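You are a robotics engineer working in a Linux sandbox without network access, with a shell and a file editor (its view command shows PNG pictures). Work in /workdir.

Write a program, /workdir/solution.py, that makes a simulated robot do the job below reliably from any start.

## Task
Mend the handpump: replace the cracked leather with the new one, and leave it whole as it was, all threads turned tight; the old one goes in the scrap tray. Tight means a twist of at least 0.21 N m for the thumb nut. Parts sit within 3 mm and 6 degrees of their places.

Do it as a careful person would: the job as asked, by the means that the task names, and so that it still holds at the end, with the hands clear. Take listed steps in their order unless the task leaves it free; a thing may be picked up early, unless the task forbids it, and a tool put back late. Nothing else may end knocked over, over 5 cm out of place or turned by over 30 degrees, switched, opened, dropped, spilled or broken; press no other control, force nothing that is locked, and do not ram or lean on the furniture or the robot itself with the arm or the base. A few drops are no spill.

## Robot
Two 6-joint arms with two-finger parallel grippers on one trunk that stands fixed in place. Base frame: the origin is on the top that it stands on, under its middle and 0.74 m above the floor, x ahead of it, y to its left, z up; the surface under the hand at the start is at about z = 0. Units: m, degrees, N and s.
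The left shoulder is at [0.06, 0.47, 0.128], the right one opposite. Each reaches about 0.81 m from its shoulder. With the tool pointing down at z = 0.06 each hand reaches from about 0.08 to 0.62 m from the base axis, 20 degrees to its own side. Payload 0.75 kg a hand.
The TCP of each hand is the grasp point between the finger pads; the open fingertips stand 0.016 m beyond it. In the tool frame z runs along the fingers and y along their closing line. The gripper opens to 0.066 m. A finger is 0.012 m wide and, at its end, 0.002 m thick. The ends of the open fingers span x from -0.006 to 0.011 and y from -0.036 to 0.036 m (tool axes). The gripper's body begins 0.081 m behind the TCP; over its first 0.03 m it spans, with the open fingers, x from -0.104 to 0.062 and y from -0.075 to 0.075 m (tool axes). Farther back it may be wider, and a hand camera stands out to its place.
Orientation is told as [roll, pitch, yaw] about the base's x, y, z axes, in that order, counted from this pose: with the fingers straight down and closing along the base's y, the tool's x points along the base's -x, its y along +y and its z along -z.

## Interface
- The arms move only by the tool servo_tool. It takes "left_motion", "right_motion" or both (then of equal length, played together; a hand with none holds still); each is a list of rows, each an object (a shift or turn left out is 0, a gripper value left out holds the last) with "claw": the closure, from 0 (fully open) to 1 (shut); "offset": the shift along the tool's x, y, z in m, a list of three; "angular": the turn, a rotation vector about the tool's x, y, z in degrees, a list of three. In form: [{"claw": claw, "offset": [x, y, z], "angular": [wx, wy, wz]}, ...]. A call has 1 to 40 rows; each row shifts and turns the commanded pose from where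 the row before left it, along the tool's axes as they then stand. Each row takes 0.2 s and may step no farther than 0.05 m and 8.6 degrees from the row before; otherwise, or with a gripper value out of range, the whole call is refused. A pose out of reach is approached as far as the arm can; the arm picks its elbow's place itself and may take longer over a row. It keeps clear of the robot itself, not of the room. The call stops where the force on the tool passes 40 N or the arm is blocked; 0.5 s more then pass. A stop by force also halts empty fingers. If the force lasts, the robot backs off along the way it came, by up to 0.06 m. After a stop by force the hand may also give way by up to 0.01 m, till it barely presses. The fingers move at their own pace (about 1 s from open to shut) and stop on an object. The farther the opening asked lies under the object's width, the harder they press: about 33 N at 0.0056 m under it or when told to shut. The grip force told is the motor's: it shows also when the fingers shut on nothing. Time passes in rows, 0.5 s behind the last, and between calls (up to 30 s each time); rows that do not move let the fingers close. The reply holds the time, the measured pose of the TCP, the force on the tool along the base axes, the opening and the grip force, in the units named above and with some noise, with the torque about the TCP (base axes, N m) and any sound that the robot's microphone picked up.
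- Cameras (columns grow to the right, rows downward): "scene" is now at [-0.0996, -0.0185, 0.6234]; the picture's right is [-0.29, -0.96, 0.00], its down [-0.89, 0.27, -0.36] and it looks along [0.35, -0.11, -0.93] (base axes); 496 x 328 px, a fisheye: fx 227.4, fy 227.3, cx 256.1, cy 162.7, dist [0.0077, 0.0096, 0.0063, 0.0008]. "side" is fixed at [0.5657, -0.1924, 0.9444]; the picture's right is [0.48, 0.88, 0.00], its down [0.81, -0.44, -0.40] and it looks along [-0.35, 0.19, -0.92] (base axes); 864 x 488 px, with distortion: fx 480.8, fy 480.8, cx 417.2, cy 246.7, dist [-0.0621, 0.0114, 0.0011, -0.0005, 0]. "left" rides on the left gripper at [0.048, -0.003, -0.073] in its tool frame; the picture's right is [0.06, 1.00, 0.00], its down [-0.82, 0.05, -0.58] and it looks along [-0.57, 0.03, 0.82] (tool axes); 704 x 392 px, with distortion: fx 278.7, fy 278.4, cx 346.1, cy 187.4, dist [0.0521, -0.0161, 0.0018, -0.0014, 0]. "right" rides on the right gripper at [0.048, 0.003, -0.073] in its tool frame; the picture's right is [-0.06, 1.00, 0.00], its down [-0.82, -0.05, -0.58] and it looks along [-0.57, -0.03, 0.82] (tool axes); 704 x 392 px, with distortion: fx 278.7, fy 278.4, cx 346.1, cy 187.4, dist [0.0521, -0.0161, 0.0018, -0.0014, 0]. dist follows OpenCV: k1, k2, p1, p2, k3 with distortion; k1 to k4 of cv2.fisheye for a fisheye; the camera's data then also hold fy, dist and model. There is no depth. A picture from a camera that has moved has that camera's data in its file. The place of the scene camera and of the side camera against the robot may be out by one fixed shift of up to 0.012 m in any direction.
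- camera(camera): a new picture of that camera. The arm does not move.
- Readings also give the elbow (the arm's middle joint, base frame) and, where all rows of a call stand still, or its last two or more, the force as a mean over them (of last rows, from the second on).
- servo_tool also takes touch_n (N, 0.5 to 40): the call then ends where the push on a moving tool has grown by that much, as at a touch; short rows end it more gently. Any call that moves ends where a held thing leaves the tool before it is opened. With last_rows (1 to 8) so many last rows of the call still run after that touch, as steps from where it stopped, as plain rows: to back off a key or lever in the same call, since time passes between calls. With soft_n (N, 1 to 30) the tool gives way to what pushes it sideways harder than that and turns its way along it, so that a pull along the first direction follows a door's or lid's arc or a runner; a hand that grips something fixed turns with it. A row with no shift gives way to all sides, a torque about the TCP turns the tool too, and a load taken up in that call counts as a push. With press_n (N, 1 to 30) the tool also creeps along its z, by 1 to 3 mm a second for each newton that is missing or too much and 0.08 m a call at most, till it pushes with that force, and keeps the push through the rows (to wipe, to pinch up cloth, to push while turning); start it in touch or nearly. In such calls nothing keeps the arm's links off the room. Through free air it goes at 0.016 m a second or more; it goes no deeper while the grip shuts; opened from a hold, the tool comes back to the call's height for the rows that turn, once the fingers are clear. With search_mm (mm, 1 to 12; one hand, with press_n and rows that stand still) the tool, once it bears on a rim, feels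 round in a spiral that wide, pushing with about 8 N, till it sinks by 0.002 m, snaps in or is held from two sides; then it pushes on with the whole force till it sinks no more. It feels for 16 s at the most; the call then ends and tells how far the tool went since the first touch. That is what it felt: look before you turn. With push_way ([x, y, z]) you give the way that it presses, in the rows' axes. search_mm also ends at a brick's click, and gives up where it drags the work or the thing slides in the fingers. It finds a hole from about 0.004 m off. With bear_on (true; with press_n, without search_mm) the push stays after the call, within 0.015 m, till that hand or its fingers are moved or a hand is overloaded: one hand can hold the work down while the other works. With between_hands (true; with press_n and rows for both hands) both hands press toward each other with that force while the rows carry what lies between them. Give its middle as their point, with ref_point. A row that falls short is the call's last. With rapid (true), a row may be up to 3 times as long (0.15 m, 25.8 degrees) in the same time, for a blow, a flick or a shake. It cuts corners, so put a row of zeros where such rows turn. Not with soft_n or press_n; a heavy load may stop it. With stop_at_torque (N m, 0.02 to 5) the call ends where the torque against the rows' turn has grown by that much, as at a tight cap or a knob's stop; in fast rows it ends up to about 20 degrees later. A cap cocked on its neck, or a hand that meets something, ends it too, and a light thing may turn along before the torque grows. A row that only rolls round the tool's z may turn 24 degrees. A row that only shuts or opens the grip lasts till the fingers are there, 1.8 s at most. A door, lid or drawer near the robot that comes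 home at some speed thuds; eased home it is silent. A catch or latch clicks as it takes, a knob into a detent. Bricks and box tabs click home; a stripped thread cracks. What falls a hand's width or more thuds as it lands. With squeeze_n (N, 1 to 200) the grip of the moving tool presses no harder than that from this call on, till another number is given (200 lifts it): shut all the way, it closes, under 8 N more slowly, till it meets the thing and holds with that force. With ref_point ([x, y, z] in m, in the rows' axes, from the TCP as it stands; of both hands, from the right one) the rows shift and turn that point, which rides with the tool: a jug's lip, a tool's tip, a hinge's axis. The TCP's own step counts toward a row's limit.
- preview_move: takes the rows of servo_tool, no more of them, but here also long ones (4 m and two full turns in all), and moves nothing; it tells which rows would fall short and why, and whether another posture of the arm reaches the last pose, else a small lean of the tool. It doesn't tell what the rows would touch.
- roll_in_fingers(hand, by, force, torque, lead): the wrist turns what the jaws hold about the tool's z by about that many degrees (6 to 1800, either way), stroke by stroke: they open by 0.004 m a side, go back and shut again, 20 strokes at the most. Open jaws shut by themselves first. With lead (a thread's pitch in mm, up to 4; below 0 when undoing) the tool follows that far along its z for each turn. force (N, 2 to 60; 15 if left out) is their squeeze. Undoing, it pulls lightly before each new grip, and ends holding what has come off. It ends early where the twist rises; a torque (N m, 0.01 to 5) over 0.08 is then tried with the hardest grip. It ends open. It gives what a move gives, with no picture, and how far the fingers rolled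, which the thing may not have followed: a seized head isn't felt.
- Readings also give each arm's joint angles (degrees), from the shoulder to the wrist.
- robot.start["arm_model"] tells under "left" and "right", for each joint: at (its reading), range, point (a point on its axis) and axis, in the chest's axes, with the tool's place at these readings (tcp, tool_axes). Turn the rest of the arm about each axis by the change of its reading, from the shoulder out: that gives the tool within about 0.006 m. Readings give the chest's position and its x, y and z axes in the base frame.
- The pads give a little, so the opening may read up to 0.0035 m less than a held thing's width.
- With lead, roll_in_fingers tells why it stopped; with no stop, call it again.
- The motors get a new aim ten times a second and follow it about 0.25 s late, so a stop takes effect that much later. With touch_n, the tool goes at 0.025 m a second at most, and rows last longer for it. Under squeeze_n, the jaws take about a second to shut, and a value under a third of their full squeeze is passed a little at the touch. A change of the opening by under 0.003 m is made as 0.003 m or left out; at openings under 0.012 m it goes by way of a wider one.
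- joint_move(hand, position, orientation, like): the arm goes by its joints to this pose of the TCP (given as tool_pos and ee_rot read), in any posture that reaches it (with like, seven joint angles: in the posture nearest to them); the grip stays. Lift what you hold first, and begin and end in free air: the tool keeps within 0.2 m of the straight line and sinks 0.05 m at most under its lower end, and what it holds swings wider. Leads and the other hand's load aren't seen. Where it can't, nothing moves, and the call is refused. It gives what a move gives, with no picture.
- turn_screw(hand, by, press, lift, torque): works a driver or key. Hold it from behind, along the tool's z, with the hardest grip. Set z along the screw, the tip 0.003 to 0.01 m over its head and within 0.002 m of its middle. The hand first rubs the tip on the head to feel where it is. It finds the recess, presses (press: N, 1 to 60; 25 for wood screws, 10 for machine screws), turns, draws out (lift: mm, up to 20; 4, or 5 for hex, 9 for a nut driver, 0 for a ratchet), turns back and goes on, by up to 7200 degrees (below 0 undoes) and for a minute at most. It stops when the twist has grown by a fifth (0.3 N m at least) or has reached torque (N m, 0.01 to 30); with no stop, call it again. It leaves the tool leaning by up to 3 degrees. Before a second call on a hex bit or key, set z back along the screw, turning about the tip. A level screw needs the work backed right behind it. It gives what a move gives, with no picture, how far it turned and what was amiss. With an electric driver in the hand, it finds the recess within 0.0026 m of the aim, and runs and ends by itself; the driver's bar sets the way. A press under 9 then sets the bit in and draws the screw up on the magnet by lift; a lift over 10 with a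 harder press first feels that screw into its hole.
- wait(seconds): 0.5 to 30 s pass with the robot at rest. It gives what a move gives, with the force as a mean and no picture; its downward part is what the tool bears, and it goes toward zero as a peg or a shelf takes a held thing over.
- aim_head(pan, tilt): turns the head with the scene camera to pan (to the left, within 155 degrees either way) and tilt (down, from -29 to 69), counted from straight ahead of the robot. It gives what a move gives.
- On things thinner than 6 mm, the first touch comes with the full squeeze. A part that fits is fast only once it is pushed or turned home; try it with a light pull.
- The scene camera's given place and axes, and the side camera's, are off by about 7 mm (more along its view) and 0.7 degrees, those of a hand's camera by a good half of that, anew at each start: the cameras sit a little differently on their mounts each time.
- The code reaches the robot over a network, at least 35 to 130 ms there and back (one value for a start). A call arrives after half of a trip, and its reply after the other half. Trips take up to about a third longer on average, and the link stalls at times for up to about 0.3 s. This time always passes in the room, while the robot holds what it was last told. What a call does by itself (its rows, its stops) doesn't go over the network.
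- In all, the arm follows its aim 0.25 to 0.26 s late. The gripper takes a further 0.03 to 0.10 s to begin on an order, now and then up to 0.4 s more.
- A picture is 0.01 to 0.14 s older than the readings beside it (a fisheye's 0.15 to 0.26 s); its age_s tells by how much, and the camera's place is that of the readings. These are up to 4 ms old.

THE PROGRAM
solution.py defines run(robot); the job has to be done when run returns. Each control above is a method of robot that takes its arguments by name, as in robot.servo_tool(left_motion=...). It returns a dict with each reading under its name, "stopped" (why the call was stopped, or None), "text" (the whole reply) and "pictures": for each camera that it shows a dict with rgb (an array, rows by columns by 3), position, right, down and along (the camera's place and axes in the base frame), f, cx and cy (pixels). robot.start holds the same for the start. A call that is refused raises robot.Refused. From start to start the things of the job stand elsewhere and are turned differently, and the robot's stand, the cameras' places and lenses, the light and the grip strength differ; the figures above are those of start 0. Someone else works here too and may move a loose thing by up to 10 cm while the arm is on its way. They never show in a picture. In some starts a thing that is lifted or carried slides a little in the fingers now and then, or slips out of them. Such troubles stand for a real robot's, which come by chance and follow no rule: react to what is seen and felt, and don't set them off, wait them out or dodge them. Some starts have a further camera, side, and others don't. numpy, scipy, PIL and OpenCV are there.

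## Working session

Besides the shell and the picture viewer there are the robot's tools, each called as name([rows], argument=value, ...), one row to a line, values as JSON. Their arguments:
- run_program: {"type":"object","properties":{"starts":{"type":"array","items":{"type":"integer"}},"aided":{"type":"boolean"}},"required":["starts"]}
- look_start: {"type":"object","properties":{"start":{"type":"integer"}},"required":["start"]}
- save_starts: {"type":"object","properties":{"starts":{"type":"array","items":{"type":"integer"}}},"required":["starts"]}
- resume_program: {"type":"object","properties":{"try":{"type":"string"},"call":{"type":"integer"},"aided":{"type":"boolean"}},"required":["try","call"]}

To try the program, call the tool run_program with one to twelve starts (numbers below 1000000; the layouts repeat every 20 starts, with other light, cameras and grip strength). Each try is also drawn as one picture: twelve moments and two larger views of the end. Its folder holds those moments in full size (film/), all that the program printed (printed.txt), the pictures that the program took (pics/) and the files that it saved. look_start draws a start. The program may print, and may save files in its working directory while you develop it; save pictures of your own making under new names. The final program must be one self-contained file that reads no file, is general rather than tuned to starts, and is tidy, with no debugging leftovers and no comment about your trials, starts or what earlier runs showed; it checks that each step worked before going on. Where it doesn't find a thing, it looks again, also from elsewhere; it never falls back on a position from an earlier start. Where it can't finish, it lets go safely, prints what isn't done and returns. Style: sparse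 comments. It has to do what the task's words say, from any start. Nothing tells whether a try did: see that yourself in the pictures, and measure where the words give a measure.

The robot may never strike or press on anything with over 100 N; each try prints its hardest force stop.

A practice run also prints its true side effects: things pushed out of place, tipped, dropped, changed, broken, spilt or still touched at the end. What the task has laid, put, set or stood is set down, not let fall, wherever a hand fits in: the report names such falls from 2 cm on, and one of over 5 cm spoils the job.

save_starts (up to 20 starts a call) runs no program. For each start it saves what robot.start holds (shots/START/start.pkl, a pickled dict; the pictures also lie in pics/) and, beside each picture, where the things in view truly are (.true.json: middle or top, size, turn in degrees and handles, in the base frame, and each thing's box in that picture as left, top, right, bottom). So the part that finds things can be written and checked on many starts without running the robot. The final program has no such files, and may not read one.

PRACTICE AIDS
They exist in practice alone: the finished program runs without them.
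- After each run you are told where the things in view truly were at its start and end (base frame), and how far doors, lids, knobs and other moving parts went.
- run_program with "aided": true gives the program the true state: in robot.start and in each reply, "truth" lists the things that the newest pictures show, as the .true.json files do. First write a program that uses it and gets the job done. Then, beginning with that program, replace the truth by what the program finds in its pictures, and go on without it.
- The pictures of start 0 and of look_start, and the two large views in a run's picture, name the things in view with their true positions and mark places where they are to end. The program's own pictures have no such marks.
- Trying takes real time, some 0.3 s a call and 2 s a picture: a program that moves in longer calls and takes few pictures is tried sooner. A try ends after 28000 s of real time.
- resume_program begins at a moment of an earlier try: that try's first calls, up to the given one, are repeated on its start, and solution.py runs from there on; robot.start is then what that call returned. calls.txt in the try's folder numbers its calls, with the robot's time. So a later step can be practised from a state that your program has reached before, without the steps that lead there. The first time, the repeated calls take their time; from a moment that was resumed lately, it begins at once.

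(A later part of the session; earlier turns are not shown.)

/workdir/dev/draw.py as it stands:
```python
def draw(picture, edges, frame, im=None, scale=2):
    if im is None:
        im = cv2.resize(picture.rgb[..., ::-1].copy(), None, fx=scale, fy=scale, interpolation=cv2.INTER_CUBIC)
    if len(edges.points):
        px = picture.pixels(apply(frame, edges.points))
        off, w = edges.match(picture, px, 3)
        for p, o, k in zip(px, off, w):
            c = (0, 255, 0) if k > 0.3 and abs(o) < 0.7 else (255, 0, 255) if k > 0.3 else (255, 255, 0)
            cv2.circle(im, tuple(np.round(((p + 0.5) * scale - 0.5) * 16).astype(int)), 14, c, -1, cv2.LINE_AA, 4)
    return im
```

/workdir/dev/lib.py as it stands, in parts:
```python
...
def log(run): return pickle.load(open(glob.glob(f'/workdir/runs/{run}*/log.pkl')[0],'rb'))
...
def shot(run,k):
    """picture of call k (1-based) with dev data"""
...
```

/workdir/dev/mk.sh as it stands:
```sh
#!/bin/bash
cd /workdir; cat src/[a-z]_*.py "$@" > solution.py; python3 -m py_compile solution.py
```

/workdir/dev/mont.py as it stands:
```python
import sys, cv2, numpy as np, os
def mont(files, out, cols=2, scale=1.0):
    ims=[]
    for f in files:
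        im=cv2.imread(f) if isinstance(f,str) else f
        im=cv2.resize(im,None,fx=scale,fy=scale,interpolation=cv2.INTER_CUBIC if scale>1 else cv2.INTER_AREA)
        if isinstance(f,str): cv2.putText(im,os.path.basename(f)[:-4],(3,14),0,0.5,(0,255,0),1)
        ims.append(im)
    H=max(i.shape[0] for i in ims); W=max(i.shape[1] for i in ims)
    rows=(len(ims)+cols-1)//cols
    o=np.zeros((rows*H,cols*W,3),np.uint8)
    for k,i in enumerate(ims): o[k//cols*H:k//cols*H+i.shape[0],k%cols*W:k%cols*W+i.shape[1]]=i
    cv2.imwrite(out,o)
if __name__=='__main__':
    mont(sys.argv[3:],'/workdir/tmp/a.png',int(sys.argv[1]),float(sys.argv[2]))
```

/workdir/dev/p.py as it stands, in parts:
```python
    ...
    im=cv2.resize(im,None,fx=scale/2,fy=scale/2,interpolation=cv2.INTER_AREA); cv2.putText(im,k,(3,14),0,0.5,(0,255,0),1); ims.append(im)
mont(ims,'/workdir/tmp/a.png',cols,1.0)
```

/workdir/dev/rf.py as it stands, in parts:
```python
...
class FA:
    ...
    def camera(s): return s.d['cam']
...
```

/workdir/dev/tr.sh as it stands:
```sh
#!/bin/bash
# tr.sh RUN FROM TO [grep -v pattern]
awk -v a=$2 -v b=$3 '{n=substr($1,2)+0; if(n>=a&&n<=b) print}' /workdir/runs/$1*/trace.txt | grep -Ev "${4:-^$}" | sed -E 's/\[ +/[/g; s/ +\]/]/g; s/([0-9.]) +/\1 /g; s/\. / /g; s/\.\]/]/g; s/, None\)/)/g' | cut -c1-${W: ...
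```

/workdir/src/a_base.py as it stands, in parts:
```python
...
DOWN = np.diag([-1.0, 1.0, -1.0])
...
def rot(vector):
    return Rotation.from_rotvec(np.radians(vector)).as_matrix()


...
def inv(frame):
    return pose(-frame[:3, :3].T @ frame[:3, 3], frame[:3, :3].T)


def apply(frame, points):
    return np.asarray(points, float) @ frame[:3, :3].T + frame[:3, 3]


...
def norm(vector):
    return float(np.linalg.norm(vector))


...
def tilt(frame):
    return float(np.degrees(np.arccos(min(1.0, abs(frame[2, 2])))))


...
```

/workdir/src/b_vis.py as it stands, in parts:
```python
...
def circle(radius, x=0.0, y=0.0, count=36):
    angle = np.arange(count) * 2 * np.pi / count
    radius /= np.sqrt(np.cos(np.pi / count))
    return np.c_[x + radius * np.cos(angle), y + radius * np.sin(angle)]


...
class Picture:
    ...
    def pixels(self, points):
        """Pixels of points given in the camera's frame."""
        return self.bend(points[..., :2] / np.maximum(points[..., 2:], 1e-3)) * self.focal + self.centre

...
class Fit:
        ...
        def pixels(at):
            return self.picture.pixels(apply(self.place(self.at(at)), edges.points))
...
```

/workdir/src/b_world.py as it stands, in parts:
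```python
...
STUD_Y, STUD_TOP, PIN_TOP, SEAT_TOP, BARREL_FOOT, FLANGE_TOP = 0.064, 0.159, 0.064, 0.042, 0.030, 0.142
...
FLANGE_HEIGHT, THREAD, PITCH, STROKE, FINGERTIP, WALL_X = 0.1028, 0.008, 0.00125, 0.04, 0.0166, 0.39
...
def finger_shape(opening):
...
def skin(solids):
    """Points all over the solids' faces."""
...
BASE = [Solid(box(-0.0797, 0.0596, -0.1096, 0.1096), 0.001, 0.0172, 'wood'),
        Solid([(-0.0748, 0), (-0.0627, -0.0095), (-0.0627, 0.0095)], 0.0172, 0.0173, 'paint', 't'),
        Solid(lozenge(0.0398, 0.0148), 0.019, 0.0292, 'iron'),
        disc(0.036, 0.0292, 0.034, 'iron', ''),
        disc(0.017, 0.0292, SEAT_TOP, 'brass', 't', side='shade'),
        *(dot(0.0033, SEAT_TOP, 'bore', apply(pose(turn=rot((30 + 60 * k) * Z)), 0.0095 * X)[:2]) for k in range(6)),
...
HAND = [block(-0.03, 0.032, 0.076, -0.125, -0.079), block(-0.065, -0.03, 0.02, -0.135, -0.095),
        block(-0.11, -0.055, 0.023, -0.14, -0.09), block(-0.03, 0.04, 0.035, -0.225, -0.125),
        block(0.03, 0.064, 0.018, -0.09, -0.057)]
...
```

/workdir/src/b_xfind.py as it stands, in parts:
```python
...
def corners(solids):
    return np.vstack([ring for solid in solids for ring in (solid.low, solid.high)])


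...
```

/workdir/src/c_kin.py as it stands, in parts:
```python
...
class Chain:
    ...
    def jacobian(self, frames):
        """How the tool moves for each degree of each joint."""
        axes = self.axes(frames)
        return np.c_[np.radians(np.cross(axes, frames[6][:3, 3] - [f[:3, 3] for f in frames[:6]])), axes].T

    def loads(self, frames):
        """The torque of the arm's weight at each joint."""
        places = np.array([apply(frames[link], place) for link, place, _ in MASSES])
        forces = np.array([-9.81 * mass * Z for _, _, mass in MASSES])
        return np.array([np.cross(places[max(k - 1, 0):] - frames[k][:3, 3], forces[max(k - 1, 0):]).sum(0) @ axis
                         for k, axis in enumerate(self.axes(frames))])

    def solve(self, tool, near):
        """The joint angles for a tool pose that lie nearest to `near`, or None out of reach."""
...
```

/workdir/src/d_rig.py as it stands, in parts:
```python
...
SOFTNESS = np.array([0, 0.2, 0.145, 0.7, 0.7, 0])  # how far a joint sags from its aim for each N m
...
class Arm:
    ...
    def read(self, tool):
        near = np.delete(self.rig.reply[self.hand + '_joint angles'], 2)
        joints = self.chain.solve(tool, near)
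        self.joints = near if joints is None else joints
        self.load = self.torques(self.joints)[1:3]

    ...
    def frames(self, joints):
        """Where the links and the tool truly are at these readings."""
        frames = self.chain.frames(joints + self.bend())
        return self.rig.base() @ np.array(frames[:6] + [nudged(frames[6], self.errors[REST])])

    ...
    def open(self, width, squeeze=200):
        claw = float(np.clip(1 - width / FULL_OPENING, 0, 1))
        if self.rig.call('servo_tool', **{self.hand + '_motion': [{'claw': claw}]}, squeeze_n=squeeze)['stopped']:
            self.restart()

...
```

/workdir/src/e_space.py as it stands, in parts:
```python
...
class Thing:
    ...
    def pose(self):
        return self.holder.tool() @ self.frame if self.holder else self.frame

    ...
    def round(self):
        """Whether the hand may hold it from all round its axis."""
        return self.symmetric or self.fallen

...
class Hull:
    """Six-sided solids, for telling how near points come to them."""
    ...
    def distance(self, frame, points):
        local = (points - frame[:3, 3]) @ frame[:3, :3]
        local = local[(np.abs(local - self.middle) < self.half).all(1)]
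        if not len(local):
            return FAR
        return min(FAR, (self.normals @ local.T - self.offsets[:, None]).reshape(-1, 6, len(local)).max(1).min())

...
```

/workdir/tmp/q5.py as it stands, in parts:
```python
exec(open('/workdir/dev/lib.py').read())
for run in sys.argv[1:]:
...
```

```bash
cd /workdir; W=210 dev/tr.sh 034_start202 505 590 'open|twist' | grep -v "learn.*mount" | head -48; echo; W=210 dev/tr.sh 034_start205 470 535 'open|twist' | head -60
```

```text
#507 settle 3 [-0.2 1.4 -1.3 0 0.1 0.1]
#508 fit new leather s0.50 n66 u0.1 d [-0 0 -0 -0.2 -0.1 -0.1] at [0.6 -1.3 78.3] tilt 0.3 
#508 fit new leather s0.53 n66 u0.1 d [-0.1 0 -0 -0.6 -0.3 -0.1] at [0.6 -1.4 78.3] tilt 0.7 
#508 learn camera s0.85 n171 u0.6 [-0 -0.1 -0.2 0 0.1 0] 
#509 settle 1 [0.6 -0.5 1.2 -0.1 -0.1 0.1]
#510 fit new leather s0.53 n67 u0.1 d [0 0 -0 -0.1 -0.3 -0.1] at [-0.5 0.5 69.8] tilt 0.3 
#510 fit new leather s0.55 n68 u0.1 d [-0.1 0 0 -0.2 -0.7 -0.6] at [-0.5 0.5 69.8] tilt 0.6 
#510 learn camera s0.86 n167 u0.8 [-0.2 -0.2 0.2 0 0 -0] 
#522 settle 12 [0.8 0 -2.8 0 0.2 -0]
#523 fit new leather s0.54 n67 u0.0 d [-0 -0 0 -0 -0.1 -0] at [-0.5 -0.5 69.7] tilt 0.6 
#523 fit new leather s0.54 n67 u0.0 d [-0 0 0.1 0 -0.3 0] at [-0.5 -0.5 69.7] tilt 0.7 
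#523 learn camera s0.86 n169 u0.6 [0.1 0.1 0.1 0 0 -0] 
#531 settle 8 [-0 -0.4 0.9 -0.3 0.1 -0]
#532 fit new leather s0.55 n64 u0.1 d [-0 0 0.1 -0 -0.2 0] at [0.3 0 66] tilt 0.3 
#532 fit new leather s0.57 n65 u0.1 d [-0.1 0 0.1 -0.1 -0.5 -0.2] at [0.3 -0 65.9] tilt 0.6 
#532 learn camera s0.86 n169 u0.8 [-0.2 -0.1 -0.1 -0 -0 -0] 
#536 dip 4 left -0.6 at [0.1 -0.5 60.4] F[-1.9, 4.3, 0.7] T[0.11, 0.05, -0.02] w41.8 g18
#539 push h/lag/side/F 20.5/0.0/0.3/3 18.3/-0.1/0.9/9 18.1/1.8/0.7/14
#540 TROUBLE the new leather does not go down into its place
#540 TROUBLE the new leather does not go down into its place
#541 carry new leather [0 0 42] 0.022 t=864
#541 put left new leather [0 0 42] 0.022 t=864
#541 TROUBLE the left hand cannot bring the new leather there
#541 TROUBLE the left hand cannot bring the new leather there
#541 carry new leather [0 0 42] 0.022 t=864
#541 put left new leather aside 0.0 t=864
#546 drive left 5 [-119.5 -192.4 50.9] miss [0.9 -0 0.8] q [85 42 61 3 67 144] bias [0.09 -0.06 -0.02 0.11] drag [1.3 0.42]
#547 fit new leather s0.93 n97 u1.5 d [-0.2 -0.1 -0.4 0.7 4.2 0.1] at [-121.1 -196.9 34.8] tilt 4.3 
#547 learn camera s0.29 n42 u0.6 [0.5 -0.5 0 -0 -0 -0] NO
#548 settle 1 [-0.2 -0.2 -0.2 0.1 0 0]
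#549 fit new leather s0.95 n101 u0.4 d [0.1 -0 -0.3 0.3 0.8 0.1] at [-121.2 -197.3 20.4] tilt 1.0 
#549 learn camera s0.22 n28 u0.5 [0.4 -0.2 0.4 0 -0 -0] NO
#559 push h/lag/side/F 27.7/1.3/0.5/-1 22.9/-1.5/0.5/-0 21.0/0.1/0.3/-1 18.9/0.0/0.7/-1 12.3/-4.6/1.9/1 12.3/2.0/1.1/0 8.6/0.3/1.8/8 8.6/2.3/1.7/10 8.7/4.4/1.5/9 8.6/6.3/1.4/16
#563 learn camera s0.25 n41 u0.6 [0.4 -0.1 0.5 -0 -0 -0] NO
#563 fit new leather s0.99 n93 u0.5 d [-0.3 -0.1 -0.9 -0 -0 -0] at [-120.7 -196 -0.3] tilt 0.0 
#564 plan [0 0 42] ('left', 'lean 5', array([0.,  0., 42]))
#564 take new leather left [1.2 4.7 15.1] t=909
#567 drive left 2 [-117.8 -190.8 50.7] miss [-0.5 -1 1.4] q [85 45 54 1 75 146] bias [0.19 -0.35 0.01 0.28] drag [1.32 0.39]
#567 settle 0 [-0.5 -1 1.4 -0.1 0 0.1]
#568 learn camera s0.39 n92 u0.5 [0.5 -0.3 0.3 -0 -0 0] NO
#568 fit new leather s0.99 n83 u0.1 d [0.2 0.2 -0.1 0 0 -0.1] at [-120.6 -195.7 -0.4] tilt 0.0 
#569 settle 1 [-0.6 0.7 -1.9 -0.1 -0.1 -0]
#570 learn camera s0.22 n37 u0.4 [0.2 -0.2 0.3 -0 -0 0] NO
#570 fit new leather s0.99 n94 u0.1 d [0.2 0.1 0.2 -0 0 -0] at [-120.4 -195.7 -0.2] tilt 0.0 
#574 settle 4 [-0.5 0.3 0.4 -0.3 0 0]
#575 learn camera s0.09 n16 u0.5 [0.2 0 0.4 0 -0 -0] NO
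#575 fit new leather s0.99 n107 u0.2 d [0.1 -0.2 -0.3 -0 0 -0] at [-120.3 -195.9 -0.5] tilt 0.1 
#577 settle 2 [-0.4 -0.4 0.1 0 0 -0.1]

#475 push h/lag/side/F -28.7/1.3/0.7/-3 -20.4/3.3/1.6/-3 -14.3/1.1/1.0/-4 -6.9/2.4/1.6/1 -3.7/-1.8/0.3/-1 1.7/-1.4/0.4/-4
#476 fit new leather s0.84 n79 u0.6 d [0.9 -0.1 0.1 -0 0.4 0] at [3.8 -195.8 56.3] tilt 0.3 
#476 learn camera s0.76 n72 u0.7 [0.5 -0.4 0.3 -0 -0 0] 
#476 put left new leather [0 0 42] 0.022 t=803
#483 drive left 7 [2.1 -3.5 91.1] miss [0.7 -1.4 0.8] q [65 17 93 1 76 1] bias [0.03 0.09 -0.1 -0.09] drag [1.16 0.5]
#484 fit new leather s0.93 n90 u0.3 d [0.1 0 -0.2 0.2 -0.4 0.1] at [-1.4 1.8 75.6] tilt 0.2 
#484 learn camera s0.86 n194 u0.8 [0.3 0.5 0.4 0 0 0] 
#485 settle 1 [-0.2 0.2 0.4 -0 -0.1 -0]
#486 fit new leather s0.93 n89 u0.0 d [0 0 -0 0 0.1 0] at [0.1 -0.3 76.6] tilt 0.2 
#486 learn camera s0.87 n203 u0.4 [-0 -0 0.2 0 -0 0] 
#487 settle 1 [0.2 0.2 -0.3 -0.1 0.1 0]
#488 fit new leather s0.93 n90 u0.0 d [0 -0 0 0 -0.1 0.1] at [-0.3 -0.3 71.2] tilt 0.2 
#488 learn camera s0.84 n189 u0.6 [0 0.2 -0.1 0 0 0] 
#491 settle 3 [-0.3 0.1 0.2 0 0.1 -0.3]
#492 fit new leather s0.94 n91 u0.0 d [-0 -0 0 -0 -0 0] at [0.5 -0.6 66.7] tilt 0.5 
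#492 learn camera s0.83 n179 u0.5 [-0.1 -0.1 0.2 0 -0 0] 
#499 dip 7 left 3.1 at [0.1 -3 64] F[-0.9, -0.6, 11.3] T[0.25, 0.13, 0.04] w43.3 g18
#500 !! servo_tool the left tool went since the first touch: [0.0005, 0.002, -0.0075] | stopped in row 2 (left hand): it sank and bears again, or is held from two sides; the commanded pose is now the measured o
#500 feel_in at [0.6 -1.2 56.6] F[-1.2, 1.1, -0.1] T[-0.08, -0.11, 0.0] w43.3 g17
#502 push h/lag/side/F 18.6/1.9/1.2/5 18.4/3.7/1.1/17
#503 TROUBLE the new leather does not go down into its place
#503 TROUBLE the new leather does not go down into its place
#504 carry new leather [0 0 42] 0.022 t=862
#504 put left new leather [0 0 42] 0.022 t=862
#508 drive left 4 [-0.7 -4.5 91] miss [-2.3 -0.5 1.2] q [67 16 95 -4 74 -54] bias [-0.11 0.34 -0 -0.09] drag [1.01 0.44]
#509 fit new leather s0.22 n24 u0.5 d [0.4 0.1 -0.6 -0 0.1 -0] at [2.5 0.6 76.1] tilt 0.3 
#509 fit new leather s0.77 n67 u2.6 d [1.8 0.1 -2.7 -1.9 29.9 0.7] at [3.1 1.5 78.4] tilt 30.2 
#509 learn camera s0.88 n201 u0.9 [-0.4 0.4 0.1 0.1 0 0] 
#511 settle 2 [0.2 -0 1.3 0 -0.1 0]
#512 fit new leather s0.98 n113 u0.2 d [-0 -0 -0.1 0.2 0.4 -0] at [0 -0.6 75.5] tilt 0.3 
#512 learn camera s0.73 n218 u1.5 [-0 1.1 0.8 -0 -0 0.1] 
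#521 settle 9 [0.7 0.8 -0.4 -0.1 0.3 -0.4]
#522 fit new leather s0.95 n109 u0.1 d [0 -0 -0 0.1 0 0.1] at [-0.8 -0.8 71.3] tilt 0.3 
#522 learn camera s0.74 n215 u0.6 [-0.1 -0.1 0.1 0 0 0] 
#531 !! servo_tool stopped in row 2 (left hand): the force on the tool passed its limit at 41 N (the readings are from after the stop); the commanded pose is now the measured one
#531 TROUBLE the left arm was stopped (stopped in row 2 (left hand): the force on the tool passed its limit at 41 N (the readings are from after the stop); the commanded pose is now the measured one)
#531 TROUBLE the left arm was stopped (stopped in row 2 (left hand): the force on the tool passed its limit at 41 N (the readings are from after the stop); the commanded pose is now the measured one)
#532 carry new leather [0 0 42] 0.022 t=899
#532 put left new leather aside 0.0 t=899
```

```bash
cd /workdir; cat > tmp/z.py <<'E'
exec(open('/workdir/dev/lib.py').read())
ims=[]
for a in sys.argv[1:]:
    run,k=a.split('/'); pic,dev=shot(run,int(k)); C=inv(dev['cam'])
    u=pic.pixels(apply(C,[0,0,0.06])).astype(int); r=70; S=3.2
    im=cv2.resize(pic.rgb[u[1]-r:u[1]+r,u[0]-r:u[0]+r,::-1],None,fx=S,fy=S,interpolation=cv2.INTER_CUBIC)
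    L=[p for n,p,*_ in dev['things'] if n=='new leather'][0]
    for F,rad,z,c in ((L,0.0036,0.005,(0,255,0)),(L,0.022,0.005,(0,255,0)),(np.eye(4),0.017,SEAT_TOP,(255,255,0)),(np.eye(4),0.0017,PIN_TOP,(255,0,255))):
        for p in pic.pixels(apply(C@F,np.c_[circle(rad,count=int(8+rad*1200)),np.full(int(8+rad*1200),z)])):
            cv2.circle(im,tuple(np.round((p-u+r+0.5)*S-0.5).astype(int)),0,c,2)
    cv2.putText(im,a[-7:],(3,14),0,0.5,(0,255,0),1); ims.append(im)
mont(ims,'/workdir/tmp/a.png',3,1.0)
E
python3 tmp/z.py 034_start200/513 034_start200/525 034_start200/537 034_start202/508 034_start202/532 034_start205/492
```

```text
(no output)
```

View /workdir/tmp/a.png

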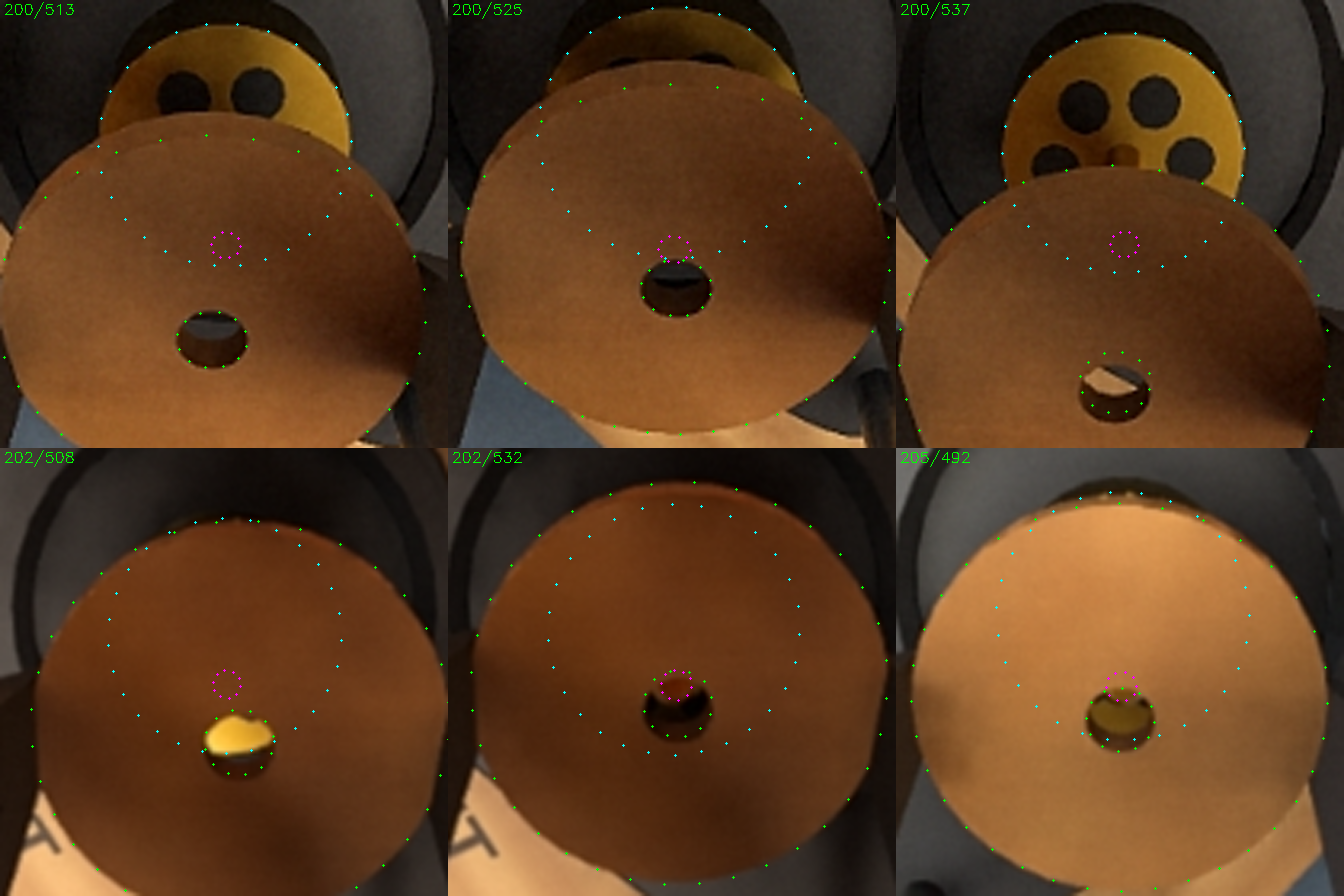

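```bash
cd /workdir; cat > tmp/path.py <<'E'
exec(open('/workdir/dev/lib.py').read())
def path(run,k0,k1,name='new leather'):
    L=pickle.load(open(glob.glob(f'/workdir/runs/{run}*/log.pkl')[0],'rb'))
    dev=L[k0-1][2]['dev']; h=dev['hand']; P=[p for n,p,*_ in dev['things'] if n==name][0]; B=dev['base']
    def told(r): return B@pose(r[h+'_tool_pos'],Rotation.from_euler('xyz',r[h+'_ee_rot'],degrees=True).as_matrix()@DOWN)
    r0=[r for n,kw,r in L[:k0] if h+'_tool_pos' in r][-1]; T0=told(r0)
    for k in range(k0,k1+1):
        r=L[k-1][2]
        if h+'_tool_pos' not in r: r=r0
        p=told(r)@inv(T0)@P
        print(k,(1e3*p[:3,3]).round(1),'tilt %.1f'%tilt(p),r[h+'_wrist_force'],r[h+'_ft_torque'],np.delete(r[h+'_joint angles'],2),r[h+'_grip_width'])
if __name__=='__main__':
  for a in sys.argv[1:]:
    run,k0,k1=a.split('/'); print(run); path(run,int(k0),int(k1))
E
python3 tmp/path.py 034_start200/525/530 034_start202/532/539 034_start205/492/502
```

```text
034_start200
525 [-0.   0.5 65.5] tilt 0.6 [5.3, 8.9, 1.6] [-0.18, 0.09, -0.05] [58.3 49.9 39.6  3.1 77.4 -2.6] 0.0418
526 [-0.3  0.7 62. ] tilt 0.6 [1.7, 5.5, 2.1] [-0.1, 0.1, -0.01] [58.3 49.9 40.2  3.2 76.9 -2.6] 0.0418
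527 [ 0.2  0.9 65.6] tilt 0.6 [-6.2, -11.6, -1.7] [0.16, -0.03, 0.01] [58.3 50.1 39.3  3.1 77.6 -2.6] 0.0418
528 [ 0.2  0.3 61.2] tilt 0.4 [2.0, 3.8, 2.8] [-0.11, 0.1, 0.01] [58.3 50.2 39.9  3.1 77.1 -2.6] 0.0418
529 [-0.3 -0.  61. ] tilt 0.4 [-2.6, -4.8, 1.1] [-0.03, 0.08, 0.01] [58.3 50.2 39.9  3.3 77.2 -2.6] 0.0418
530 [ 0.5  0.8 62.1] tilt 0.3 [1.7, 4.2, 11.5] [-0.36, 0.25, 0.03] [58.3 50.3 39.4  3.  77.4 -2.6] 0.0418
034_start202
532 [ 0.1 -0.1 65.8] tilt 0.6 [-1.3, 3.7, 1.9] [0.17, 0.12, 0.07] [ 71.   19.   93.7  -9.   73.  -45.3] 0.0418
533 [ 0.3 -0.9 65.3] tilt 0.8 [0.4, 1.1, 2.3] [0.22, 0.07, 0.01] [ 71.   19.1  93.7  -9.   72.7 -45.3] 0.0418
534 [ 0.1 -0.3 62.1] tilt 0.3 [-2.7, 6.7, -1.5] [-0.2, -0.06, -0.05] [ 71.   19.6  93.7  -9.   72.8 -45.3] 0.0418
535 [-0.1 -0.3 61.4] tilt 0.3 [-1.4, 4.6, 0.0] [-0.05, -0.01, 0.01] [ 71.   19.7  93.6  -9.   72.8 -45.3] 0.0418
536 [ 0.1 -0.5 60.4] tilt 0.2 [-1.9, 4.3, 0.7] [0.11, 0.05, -0.02] [ 71.   19.9  93.6  -9.   72.8 -45.3] 0.0418
537 [-0.3  0.3 58.4] tilt 0.1 [0.8, -1.1, 2.8] [0.1, 0.02, 0.01] [ 71.   20.   93.8  -9.   72.7 -45.3] 0.0418
538 [ 0.3  0.9 56.3] tilt 0.2 [-0.1, 0.1, 8.9] [-0.58, 0.05, 0.0] [ 71.1  20.1  94.1  -9.3  72.3 -44.9] 0.0418
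539 [ 0.5  0.4 56.1] tilt 0.3 [-1.4, 4.8, 14.3] [-1.43, -0.3, -0.1] [ 71.   20.   94.3  -9.3  72.  -45. ] 0.0418
034_start205
492 [ 0.4 -0.6 66.9] tilt 0.5 [-0.6, 1.2, -2.1] [0.11, 0.08, -0.02] [64.8 18.4 93.5  0.7 74.5  1.6] 0.0433
493 [ 0.2 -1.  67.4] tilt 0.6 [-0.8, 4.4, -0.2] [0.06, -0.01, 0.02] [64.8 18.4 93.4  0.7 74.5  1.4] 0.0433
494 [ 0.3 -1.2 67.5] tilt 0.6 [-1.7, 5.2, 0.2] [0.09, 0.04, 0.01] [64.8 18.4 93.4  0.7 74.5  1.3] 0.0433
495 [ 0.  -2.  66.6] tilt 0.6 [-0.6, 4.3, 1.3] [0.08, 0.08, 0.0] [64.9 18.5 93.3  0.7 74.3  1.4] 0.0433
496 [ 0.  -2.1 66.5] tilt 0.6 [-1.1, 3.3, 0.4] [0.06, 0.03, 0.03] [64.9 18.5 93.3  0.7 74.3  1.4] 0.0433
497 [-0.4 -2.1 65. ] tilt 0.4 [-0.9, 2.2, 1.3] [0.14, -0.02, -0.03] [64.9 18.8 93.3  0.8 74.3  1.3] 0.0433
498 [-0.3 -2.5 64.1] tilt 0.0 [-2.2, 4.9, 2.5] [0.12, 0.12, 0.01] [64.9 19.2 92.9  0.8 74.8  1.3] 0.0433
499 [ 0.  -3.  64.1] tilt 0.1 [-0.9, -0.6, 11.3] [0.25, 0.13, 0.04] [64.9 19.2 92.9  0.8 74.6  1.3] 0.0433
500 [ 0.4 -1.3 56.6] tilt 1.0 [-1.2, 1.1, -0.1] [-0.08, -0.11, 0.0] [64.7 19.  94.7  0.9 72.3  0.1] 0.0433
501 [ 0.3 -1.3 56.6] tilt 0.3 [-2.5, 8.1, 5.2] [-0.16, 0.0, 0.04] [64.7 19.5 94.   0.9 73.2  0.1] 0.0433
502 [ 0.4 -1.2 56.4] tilt 0.3 [1.5, -1.7, 17.0] [0.14, 0.15, 0.02] [64.8 19.4 94.2  0.7 72.9  0.4] 0.0433
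```

```bash
cd /workdir; cat > tmp/dips.py <<'E'
exec(open('/workdir/dev/lib.py').read())
import re
np.set_printoptions(precision=1,suppress=True,linewidth=200)
for d in sorted(sum((glob.glob(f'/workdir/runs/{p}*/') for p in sys.argv[2:]),[])):
    L=pickle.load(open(d+'log.pkl','rb')); T=open(d+'trace.txt').read()
    for m in re.finditer(r'#(\d+) +dip (\d+)',T):
        k1,n=int(m[1]),int(m[2]); k0=k1-n; dev=L[k0-1][2]['dev']; h=dev['hand']; B=dev['base']
        name,P=[(n,p) for n,p,_,_,held in dev['things'] if held][0]
        if sys.argv[1] not in name: continue
        def told(r): return B@pose(r[h+'_tool_pos'],Rotation.from_euler('xyz',r[h+'_ee_rot'],degrees=True).as_matrix()@DOWN)
        r0=[r for n,kw,r in L[:k0] if h+'_tool_pos' in r][-1]; T0=told(r0)
        ps=[P]+[told(L[k-1][2])@inv(T0)@P for k in range(k0+1,k1+1)]
        top={'new':.064,'wei':.064,'lef':.159,'rig':.159,'bar':.0562}[name[:3]]
        def off(p):
            q=apply(p,FLANGE_HEIGHT*Z*(name=='barrel')); return 1e3*norm(q[:2]-[0,{'lef':.064,'rig':-.064}.get(name[:3],0)])
        after=T[m.end():].split('\n')[1:6]
        print(d[-9:-1],h[0],'el%.0f'%r0[h+'_joint angles'][3],' '.join('%.1f@%.0f'%(off(p),1e3*(p[2,3]-top)) for p in ps),'F%.0f'%L[k1-1][2][h+'_wrist_force'][2],'FEEL'*any('feel_in' in l for l in after[:3]),'FAIL'*any('TROUBLE' in l for l in after))
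E
python3 tmp/dips.py new 028 034; python3 tmp/dips.py wei 028 034 | grep -E "FEEL|FAIL";  python3 tmp/dips.py nut 028 034 | grep -E "FEEL|FAIL"; python3 tmp/dips.py barrel 028 034 | grep -E "FEEL|FAIL"
```

```text
start110 r el35 0.6@4 0.9@4 1.6@3 2.2@2 1.5@1 1.0@-1 0.8@-1 0.2@-7 F-0  
start112 r el64 1.7@3 1.2@1 1.3@1 1.0@-1 1.0@-1 0.9@-1 0.8@-1 0.4@-9 F-2  
start113 r el53 1.9@4 2.8@4 3.9@4 3.8@-0 3.8@-0 4.3@-0 4.3@-0 4.4@0 4.3@0 4.3@0 F14 FEEL FAIL
start114 l el95 0.8@2 2.2@2 2.4@2 3.0@0 3.0@-0 3.1@-0 3.3@-0 3.5@-0 3.6@-0 F11 FEEL 
start115 l el103 0.8@2 0.5@2 0.3@1 0.8@-1 1.1@-3 1.2@-3 1.3@-5 F3  
start116 l el93 0.8@3 0.5@3 0.5@3 1.0@0 0.8@-1 0.4@-1 1.0@-4 F-1  
start117 l el90 1.4@3 0.7@3 0.6@3 0.7@2 0.9@-0 1.1@-1 1.0@-3 1.1@-3 F3  
start118 r el50 0.9@3 1.0@-4 F3  
start119 r el64 1.7@2 0.8@3 0.8@2 0.8@2 0.9@1 0.8@-1 0.7@-3 1.0@-5 F1  
start200 r el40 0.5@2 0.8@-2 0.9@2 0.4@-3 0.3@-3 F1  FAIL
start200 l el58 0.8@2 0.7@2 1.2@-0 1.0@-1 0.6@-3 F2  
start201 l el91 0.4@2 1.1@1 0.9@0 1.5@-1 1.4@-1 1.4@-1 1.2@-1 1.1@-2 0.8@-4 F3  
start202 l el94 0.1@2 0.9@1 0.3@-2 0.3@-3 0.5@-4 F1  FAIL
start202 l el100 0.8@4 1.2@4 1.4@4 1.6@4 1.1@1 1.2@-0 1.4@-0 0.6@-3 0.7@-3 F2  
start203 l el108 0.9@4 1.6@3 2.0@3 1.7@0 2.2@-0 2.2@-0 2.3@-0 2.3@-0 2.3@-0 2.5@-0 2.7@-0 F13 FEEL 
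start204 r el42 0.6@3 1.8@3 1.7@4 1.9@4 1.6@1 1.8@1 2.7@0 F13 FEEL 
start205 l el94 0.7@3 1.1@3 1.3@3 2.0@3 2.1@2 2.1@1 2.5@0 3.0@0 F11 FEEL FAIL
start205 l el100 0.5@3 1.0@3 1.2@2 0.7@0 0.6@0 0.4@-1 0.0@-2 0.6@-4 F1  
start206 r el35 0.6@2 1.7@1 0.8@-1 0.9@-4 F2  
start207 l el92 0.7@2 0.6@2 0.1@1 1.2@-2 0.6@-2 0.5@-2 1.0@-6 F0  
start208 l el88 1.0@3 1.2@2 1.7@1 1.8@0 2.0@0 2.2@0 2.3@-0 2.5@-0 2.6@-0 2.7@-0 F11 FEEL 
start209 l el103 0.3@2 0.2@0 0.3@-1 0.9@-3 0.8@-4 F1  
start210 r el35 0.3@2 0.7@-0 0.5@-1 0.3@-4 F3  
start211 r el45 0.3@4 1.4@-1 1.2@-1 0.7@-3 F2  
start116 l el95 0.5@3 2.0@4 3.0@3 3.4@3 4.4@2 3.5@-0 3.6@-0 3.7@-0 3.7@-0 3.8@-0 4.0@-0 F12 FEEL 
start118 l el88 1.2@3 1.7@3 2.1@3 2.1@3 2.2@2 2.8@0 2.7@-0 2.7@-0 2.8@-0 F11 FEEL 
start110 l el76 0.4@3 1.3@-0 1.3@-1 1.3@-1 1.1@-1 1.1@-1 1.0@-1 1.1@-1 F11 FEEL 
start110 r el60 0.8@5 2.2@5 3.3@5 3.4@3 3.8@3 3.4@-0 3.4@-0 4.0@-1 4.0@-1 4.1@-1 4.1@-1 F11 FEEL 
start116 l el96 0.6@2 0.8@1 1.8@0 1.6@-0 1.6@-1 1.6@-1 1.6@-1 1.6@-1 1.5@-1 1.5@-1 1.5@-1 F10 FEEL 
start117 l el95 0.6@3 0.9@3 1.1@3 1.8@1 1.8@1 1.8@-1 1.8@-1 1.9@-1 1.8@-1 1.9@-1 1.9@-1 F10 FEEL 
start117 l el63 0.6@4 0.9@1 1.1@1 1.6@-1 1.7@-1 1.7@-1 1.8@-1 1.8@-1 1.9@-1 F12 FEEL 
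start118 l el59 0.1@5 1.2@6 1.4@6 2.0@3 2.1@3 3.1@3 2.8@-0 3.3@-1 3.4@-1 3.8@-1 3.7@-1 3.8@-1 3.8@-1 F14 FEEL 
start119 l el71 0.4@3 1.7@3 1.8@3 1.9@3 1.9@2 2.3@-2 2.4@-2 2.9@-2 3.0@-2 F11 FEEL 
start119 r el70 0.5@4 0.4@3 0.2@3 0.3@-0 0.3@-1 0.2@-1 0.5@-2 0.4@-2 0.3@-2 0.2@-2 0.1@-2 F15 FEEL 
start200 r el60 0.1@4 1.9@3 0.8@2 1.0@1 2.3@0 2.2@-0 2.2@-0 2.2@-0 2.4@-0 2.9@-1 3.2@-1 F10 FEEL 
start202 l el101 0.5@3 0.4@4 0.4@4 0.2@4 1.1@1 1.4@-1 1.6@-1 1.7@-1 1.8@-1 1.9@-1 2.0@-1 2.2@-1 2.4@-1 2.4@-1 F11 FEEL 
start203 l el64 0.4@4 0.3@6 0.3@6 1.0@6 1.6@5 2.0@4 1.6@2 1.7@0 2.4@-1 2.4@-1 2.4@-1 2.6@-1 F15 FEEL 
start208 l el95 0.7@3 1.0@3 1.0@3 2.2@3 1.5@-1 1.7@-1 1.8@-1 1.9@-1 1.9@-1 2.0@-1 2.4@-1 2.5@-1 2.6@-1 F13 FEEL 
start208 l el62 0.6@3 0.4@4 0.6@4 0.6@3 1.0@2 1.1@-0 1.2@-0 1.2@-0 1.1@-1 F13 FEEL 
start209 l el76 0.0@3 1.5@1 1.4@1 1.5@-1 1.5@-1 1.4@-1 1.4@-1 1.3@-1 1.3@-1 1.2@-1 1.0@-1 F12 FEEL 
start118 l el70 0.6@4 0.8@5 1.5@5 2.1@4 2.2@3 2.2@2 2.3@1 2.3@1 2.4@1 2.5@1 2.9@1 2.9@0 3.0@0 F9 FEEL 
start202 l el83 0.2@4 1.1@4 2.3@3 2.5@3 2.5@1 2.6@1 2.7@1 2.7@1 2.5@1 2.6@1 2.7@1 2.9@1 F9 FEEL 
start211 l el83 0.3@3 0.3@1 0.1@0 0.2@-3 0.2@-3 0.2@-5 F-6 FEEL 
```

```bash
cd /workdir; cat > tmp/stud.py <<'E'
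exec(open('/workdir/dev/lib.py').read())
np.set_printoptions(precision=1,suppress=True,linewidth=200)
for a in sys.argv[1:]:
    run,k0,k1=a.split('/'); k0,k1=int(k0),int(k1)
    L=pickle.load(open(glob.glob(f'/workdir/runs/{run}*/log.pkl')[0],'rb'))
    dev=L[k0-1][2]['dev']; h=dev['hand']; B=dev['base']; tool=dev['cam']@inv(dev['mount'])
    def told(r): return B@pose(r[h+'_tool_pos'],Rotation.from_euler('xyz',r[h+'_ee_rot'],degrees=True).as_matrix()@DOWN)
    r0=[r for n,kw,r in L[:k0] if h+'_tool_pos' in r][-1]; r=L[k1-1][2]
    t=told(r)@inv(told(r0))@tool
    print(a,h,'tool',1e3*t[:3,3],'tilt %.0f'%tilt(t),'studs in tool',1e3*apply(inv(t),[(0,.064,.159),(0,-.064,.159)]).ravel(),'F',r[h+'_wrist_force'],'T',r[h+'_ft_torque'],'w',r[h+'_grip_width'],
      'hull %.1f fingers %.1f'%(1e3*Hull(HAND).distance(t,skin(BASE)),1e3*Hull(finger_shape(0.054)).distance(t,skin(BASE))))
E
python3 tmp/stud.py 034_start202/532/539 034_start205/522/530 034_start205/522/531 034_start200/525/530 034_start205/492/502
```

```text
034_start202/532/539 left tool [-2.2 -4.5 72.5] tilt 10 studs in tool [ 74.1 -34.1 -74.4 -34.7  30.3 -94.4] F [-1.4, 4.8, 14.3] T [-1.43, -0.3, -0.1] w 0.0418 hull 1.5 fingers 2.7
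034_start205/522/530 left tool [-0.  -3.1 87.1] tilt 26 studs in tool [ 21.  -34.  -89.9 -79.5  28.7 -41.6] F [2.3, -13.3, 34.7] T [3.4, 0.06, -0.04] w 0.0433 hull -10.9 fingers -2.9
034_start205/522/531 left tool [-0.2 -3.3 87.5] tilt 26 studs in tool [ 21.3 -33.9 -89.7 -79.2  28.8 -41.2] F [-1.3, 1.1, 0.6] T [0.02, -0.2, 0.09] w 0.0433 hull -10.7 fingers -2.6
034_start200/525/530 right tool [ 1.4  2.2 76.7] tilt 10 studs in tool [-66.4  32.4 -71.7  42.5 -31.9 -91.3] F [1.7, 4.2, 11.5] T [-0.36, 0.25, 0.03] w 0.0418 hull 7.3 fingers 9.4
034_start205/492/502 left tool [ 3.1 -6.2 71.7] tilt 5 studs in tool [ 69.9  31.5 -81.9 -41.7 -30.6 -91.1] F [1.5, -1.7, 17.0] T [0.14, 0.15, 0.02] w 0.0433 hull 7.1 fingers 7.3
```

```bash
cd /workdir; cat > solution.py <<'E'
def run(robot):
    def show(r):
        print(r.get('right_tool_pos'), r.get('right_wrist_force'), r.get('right_ft_torque'), [(t['centre'], t['tilt']) for t in r.get('truth', []) if t['name'] == 'new leather'])
    show(robot.start)
    show(robot.wait(seconds=1))
    show(robot.camera(camera='right'))
    for k in range(6):
        show(robot.servo_tool(right_motion=[{'offset': [0, 0, 0.002]}, {}, {}]))
    show(robot.camera(camera='right'))
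    show(robot.camera(camera='scene'))
E
```

```text
(no output)
```

resume_program(try="034_start200", call=530, aided=true)

```text
start 200: the program ran to its end; ended at 878 s after 10 calls; force stops 0; side effects: lift pump leather is still touched; picture: runs/035_start200/film.png
truly, at the start (base frame, m): new leather middle [0.441, -0.169, 0.023], turned -101.0 degrees; pump barrel middle [0.354, 0.05, 0.09], turned -90.0 degrees; thumb nut middle [0.375, 0.114, 0.15], turned -90.0 degrees; thumb nut middle [0.375, -0.014, 0.15], turned -90.0 degrees; lift pump scrap top [0.31, -0.283, 0.004], turned -85.0 degrees; pump plunger middle [0.375, 0.05, 0.117], slid to -0.0 (shut 0.0, open 0.04); scrap tray middle [0.31, -0.283, 0.013], turned -85.0 degrees; peg board middle [0.441, -0.169, 0.012], turned -101.0 degrees; handpump leaflet middle [0.622, -0.105, 0.133], turned -94.0 degrees
truly, at the end (base frame, m): new leather middle [0.376, 0.05, 0.058], turned 15.0 degrees; valve weight middle [0.208, -0.042, 0.012], turned -84.0 degrees; pump barrel middle [0.386, 0.303, 0.06], turned -90.0 degrees; thumb nut middle [0.186, 0.1, 0.008], turned -9.0 degrees; thumb nut middle [0.267, -0.14, 0.008], turned 86.0 degrees; cracked leather middle [0.314, -0.282, 0.007], turned 16.0 degrees; lift pump scrap top [0.312, -0.279, 0.004], turned -84.0 degrees; peg board middle [0.44, -0.169, 0.012], turned -101.0 degrees; pump plunger middle [0.408, 0.303, 0.088], slid to 0.0006 (shut 0.0, open 0.04); handpump leaflet middle [0.622, -0.105, 0.133], turned -94.0 degrees; scrap tray middle [0.312, -0.279, 0.013], turned -84.0 degrees
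truly, parts that move: pump plunger slides from 0 (shut) to 40 (open) mm: -0 at the start, -0 to 0.6 on the way, 0.6 at the end
[0.3738, 0.0572, 0.0807] [2.5, 3.9, 12.0] [-0.36, 0.23, 0.0] [([0.376, 0.05, 0.065], 0)]
[0.3735, 0.0573, 0.0792] [0.3, 1.1, 4.0] [-0.19, 0.2, 0.05] [([0.376, 0.05, 0.063], 0)]
None None None [([0.376, 0.05, 0.063], 0)]
[0.3734, 0.0572, 0.0789] [-2.3, -4.3, 1.9] [-0.16, 0.15, 0.02] [([0.376, 0.05, 0.063], 0)]
[0.3735, 0.0574, 0.0784] [-0.9, -1.6, 5.4] [-0.26, 0.21, 0.01] [([0.376, 0.05, 0.062], 0)]
[0.3735, 0.0573, 0.0774] [-7.2, -11.4, 4.3] [-0.14, 0.09, 0.01] [([0.376, 0.05, 0.061], 0)]
[0.3733, 0.0573, 0.0765] [-2.9, -5.0, 6.7] [-0.32, 0.24, 0.05] [([0.376, 0.05, 0.061], 0)]
[0.3737, 0.0575, 0.0744] [-9.6, -14.8, 4.2] [-0.2, 0.14, 0.04] [([0.376, 0.05, 0.059], 0)]
[0.3737, 0.0575, 0.0741] [-5.3, -9.9, 6.0] [-0.33, 0.24, 0.01] [([0.376, 0.05, 0.058], 0)]
None None None [([0.376, 0.05, 0.058], 0)]
None None None [([0.376, 0.05, 0.058], 0)]
```

```bash
cd /workdir; dev/mk.sh; cat > tmp/creep.py <<'E'
exec(open('/workdir/dev/lib.py').read())
import re
np.set_printoptions(precision=2,suppress=True,linewidth=200)
R=[]
for d in sorted(sum((glob.glob(f'/workdir/runs/{p}*/') for p in sys.argv[1:]),[])):
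    L=pickle.load(open(d+'log.pkl','rb')); T=open(d+'trace.txt').read()
    for m in re.finditer(r'#(\d+) +dip (\d+)',T):
        k1,n=int(m[1]),int(m[2]); k0=k1-n; dev=L[k0-1][2]['dev']; h=dev['hand']
        ch=Chain(pickle.load(open('/workdir/shots/0/start.pkl','rb')),h)
        def told(r): return pose(r[h+'_tool_pos'],Rotation.from_euler('xyz',r[h+'_ee_rot'],degrees=True).as_matrix()@DOWN)
        def q(r): return ch.solve(told(r),np.delete(r[h+'_joint angles'],2))
        # commanded pose from last joint_move
        kj=max(i for i in range(k0) if L[i][0]=='joint_move' and L[i][1]['hand']==h)
        C=pose(L[kj][1]['position'],Rotation.from_euler('xyz',L[kj][1]['orientation'],degrees=True).as_matrix()@DOWN); ok=True
        for nme,kw,r in L[kj+1:k0]:
            if nme=='servo_tool' and h+'_motion' in kw:
                ok&=not r['stopped']
                for row in kw[h+'_motion']: C=C@pose(row.get('offset',(0,0,0)),rot(np.array(row.get('angular',(0,0,0)),float)))
        if not ok: continue
        r0=[r for n,kw,r in L[:k0] if h+'_tool_pos' in r][-1]; q0=q(r0); aim=ch.solve(C,q0)
        if aim is None: continue
        fr=ch.frames(q0); held=[n for n,p,_,_,hh in dev['things'] if hh][0]
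        tq=ch.loads(fr)-(3.0 if held=='barrel' else 0)*np.degrees(ch.jacobian(fr)[2])
        lead=aim-(q0-SOFTNESS*tq)
        ks=[k for k in range(k0+1,k1+1) if L[k-1][2][h+'_wrist_force'][2]<4][:4]
        if ks: R.append(np.r_[lead,q(L[ks[-1]-1][2])-q0])
R=np.array(R); print(len(R))
for j in (0,2,3,4,5):
    a,b=R[:,j],R[:,6+j]; print(j,'lead %.2f+-%.2f creep %.2f+-%.2f corr %.2f'%(a.mean(),a.std(),b.mean(),b.std(),np.corrcoef(a,b)[0,1]),np.polyfit(a,b,1))
o=np.argsort(R[:,2]); print(np.array([[c[:,2].mean(),c[:,8].mean(),c[:,8].std()] for c in np.array_split(R[o],8)]))
E
python3 tmp/creep.py 028 034
```

```text
104
0 lead 0.00+-0.12 creep -0.01+-0.08 corr 0.74 [ 0.54 -0.01]
2 lead 0.11+-0.40 creep 0.04+-0.34 corr 0.78 [ 0.65 -0.03]
3 lead 0.04+-0.10 creep 0.04+-0.11 corr 0.61 [0.69 0.01]
4 lead -0.03+-0.21 creep -0.12+-0.26 corr 0.65 [ 0.81 -0.09]
5 lead -0.01+-0.16 creep -0.04+-0.13 corr 0.56 [ 0.43 -0.04]
[[-0.55 -0.36  0.27]
 [-0.27 -0.22  0.21]
 [-0.09 -0.1   0.17]
 [ 0.06  0.01  0.1 ]
 [ 0.2   0.05  0.11]
 [ 0.34  0.15  0.13]
 [ 0.5   0.3   0.29]
 [ 0.72  0.52  0.27]]
```

```bash
cd /workdir; cat > tmp/free.py <<'E'
exec(open('/workdir/dev/lib.py').read())
P=[]
for d in sorted(sum((glob.glob(f'/workdir/runs/{p}*/') for p in sys.argv[1:]),[])):
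    try: L=pickle.load(open(d+'log.pkl','rb'))
    except: continue
    dev=None
    for k,(n,kw,r) in enumerate(L):
        if 'left_tool_pos' in r: last=r
        def told(r): return B@pose(r[h+'_tool_pos'],Rotation.from_euler('xyz',r[h+'_ee_rot'],degrees=True).as_matrix()@DOWN)
        if 'dev' in r: dev=r['dev']; h=dev['hand']; B=dev['base']; off=inv(told(last))@dev['cam']@inv(dev['mount']); k0=k
        elif dev and 'left_tool_pos' in r and k-k0<25:
            t=told(r)@off
            if norm(t[:2,3])<0.02 and t[2,3]<0.09:
                for s in apply(inv(t),[(0,.064,.159),(0,-.064,.159)]):
                    if s[2]<-0.0965: P.append(1e3*s)
P=np.array(P); im=np.full((560,900,3),255,np.uint8)
def px(x,y): return int(500+5*x),int(540-5*abs(y))
for S in HAND:
    c=1e3*corners([S]); cv2.rectangle(im,px(c[:,0].min(),c[:,1].max()),px(c[:,0].max(),0),(0,0,0),1)
for p in P: cv2.circle(im,px(p[0],p[1]),2,(255,0,0) if p[2]<-104 else (0,180,0),-1)
cv2.circle(im,px(-34.7,30.3),15,(0,0,255),2)
cv2.imwrite('/workdir/tmp/a.png',im); print(len(P))
E
python3 tmp/free.py 01 02 03
```

```text
929
```

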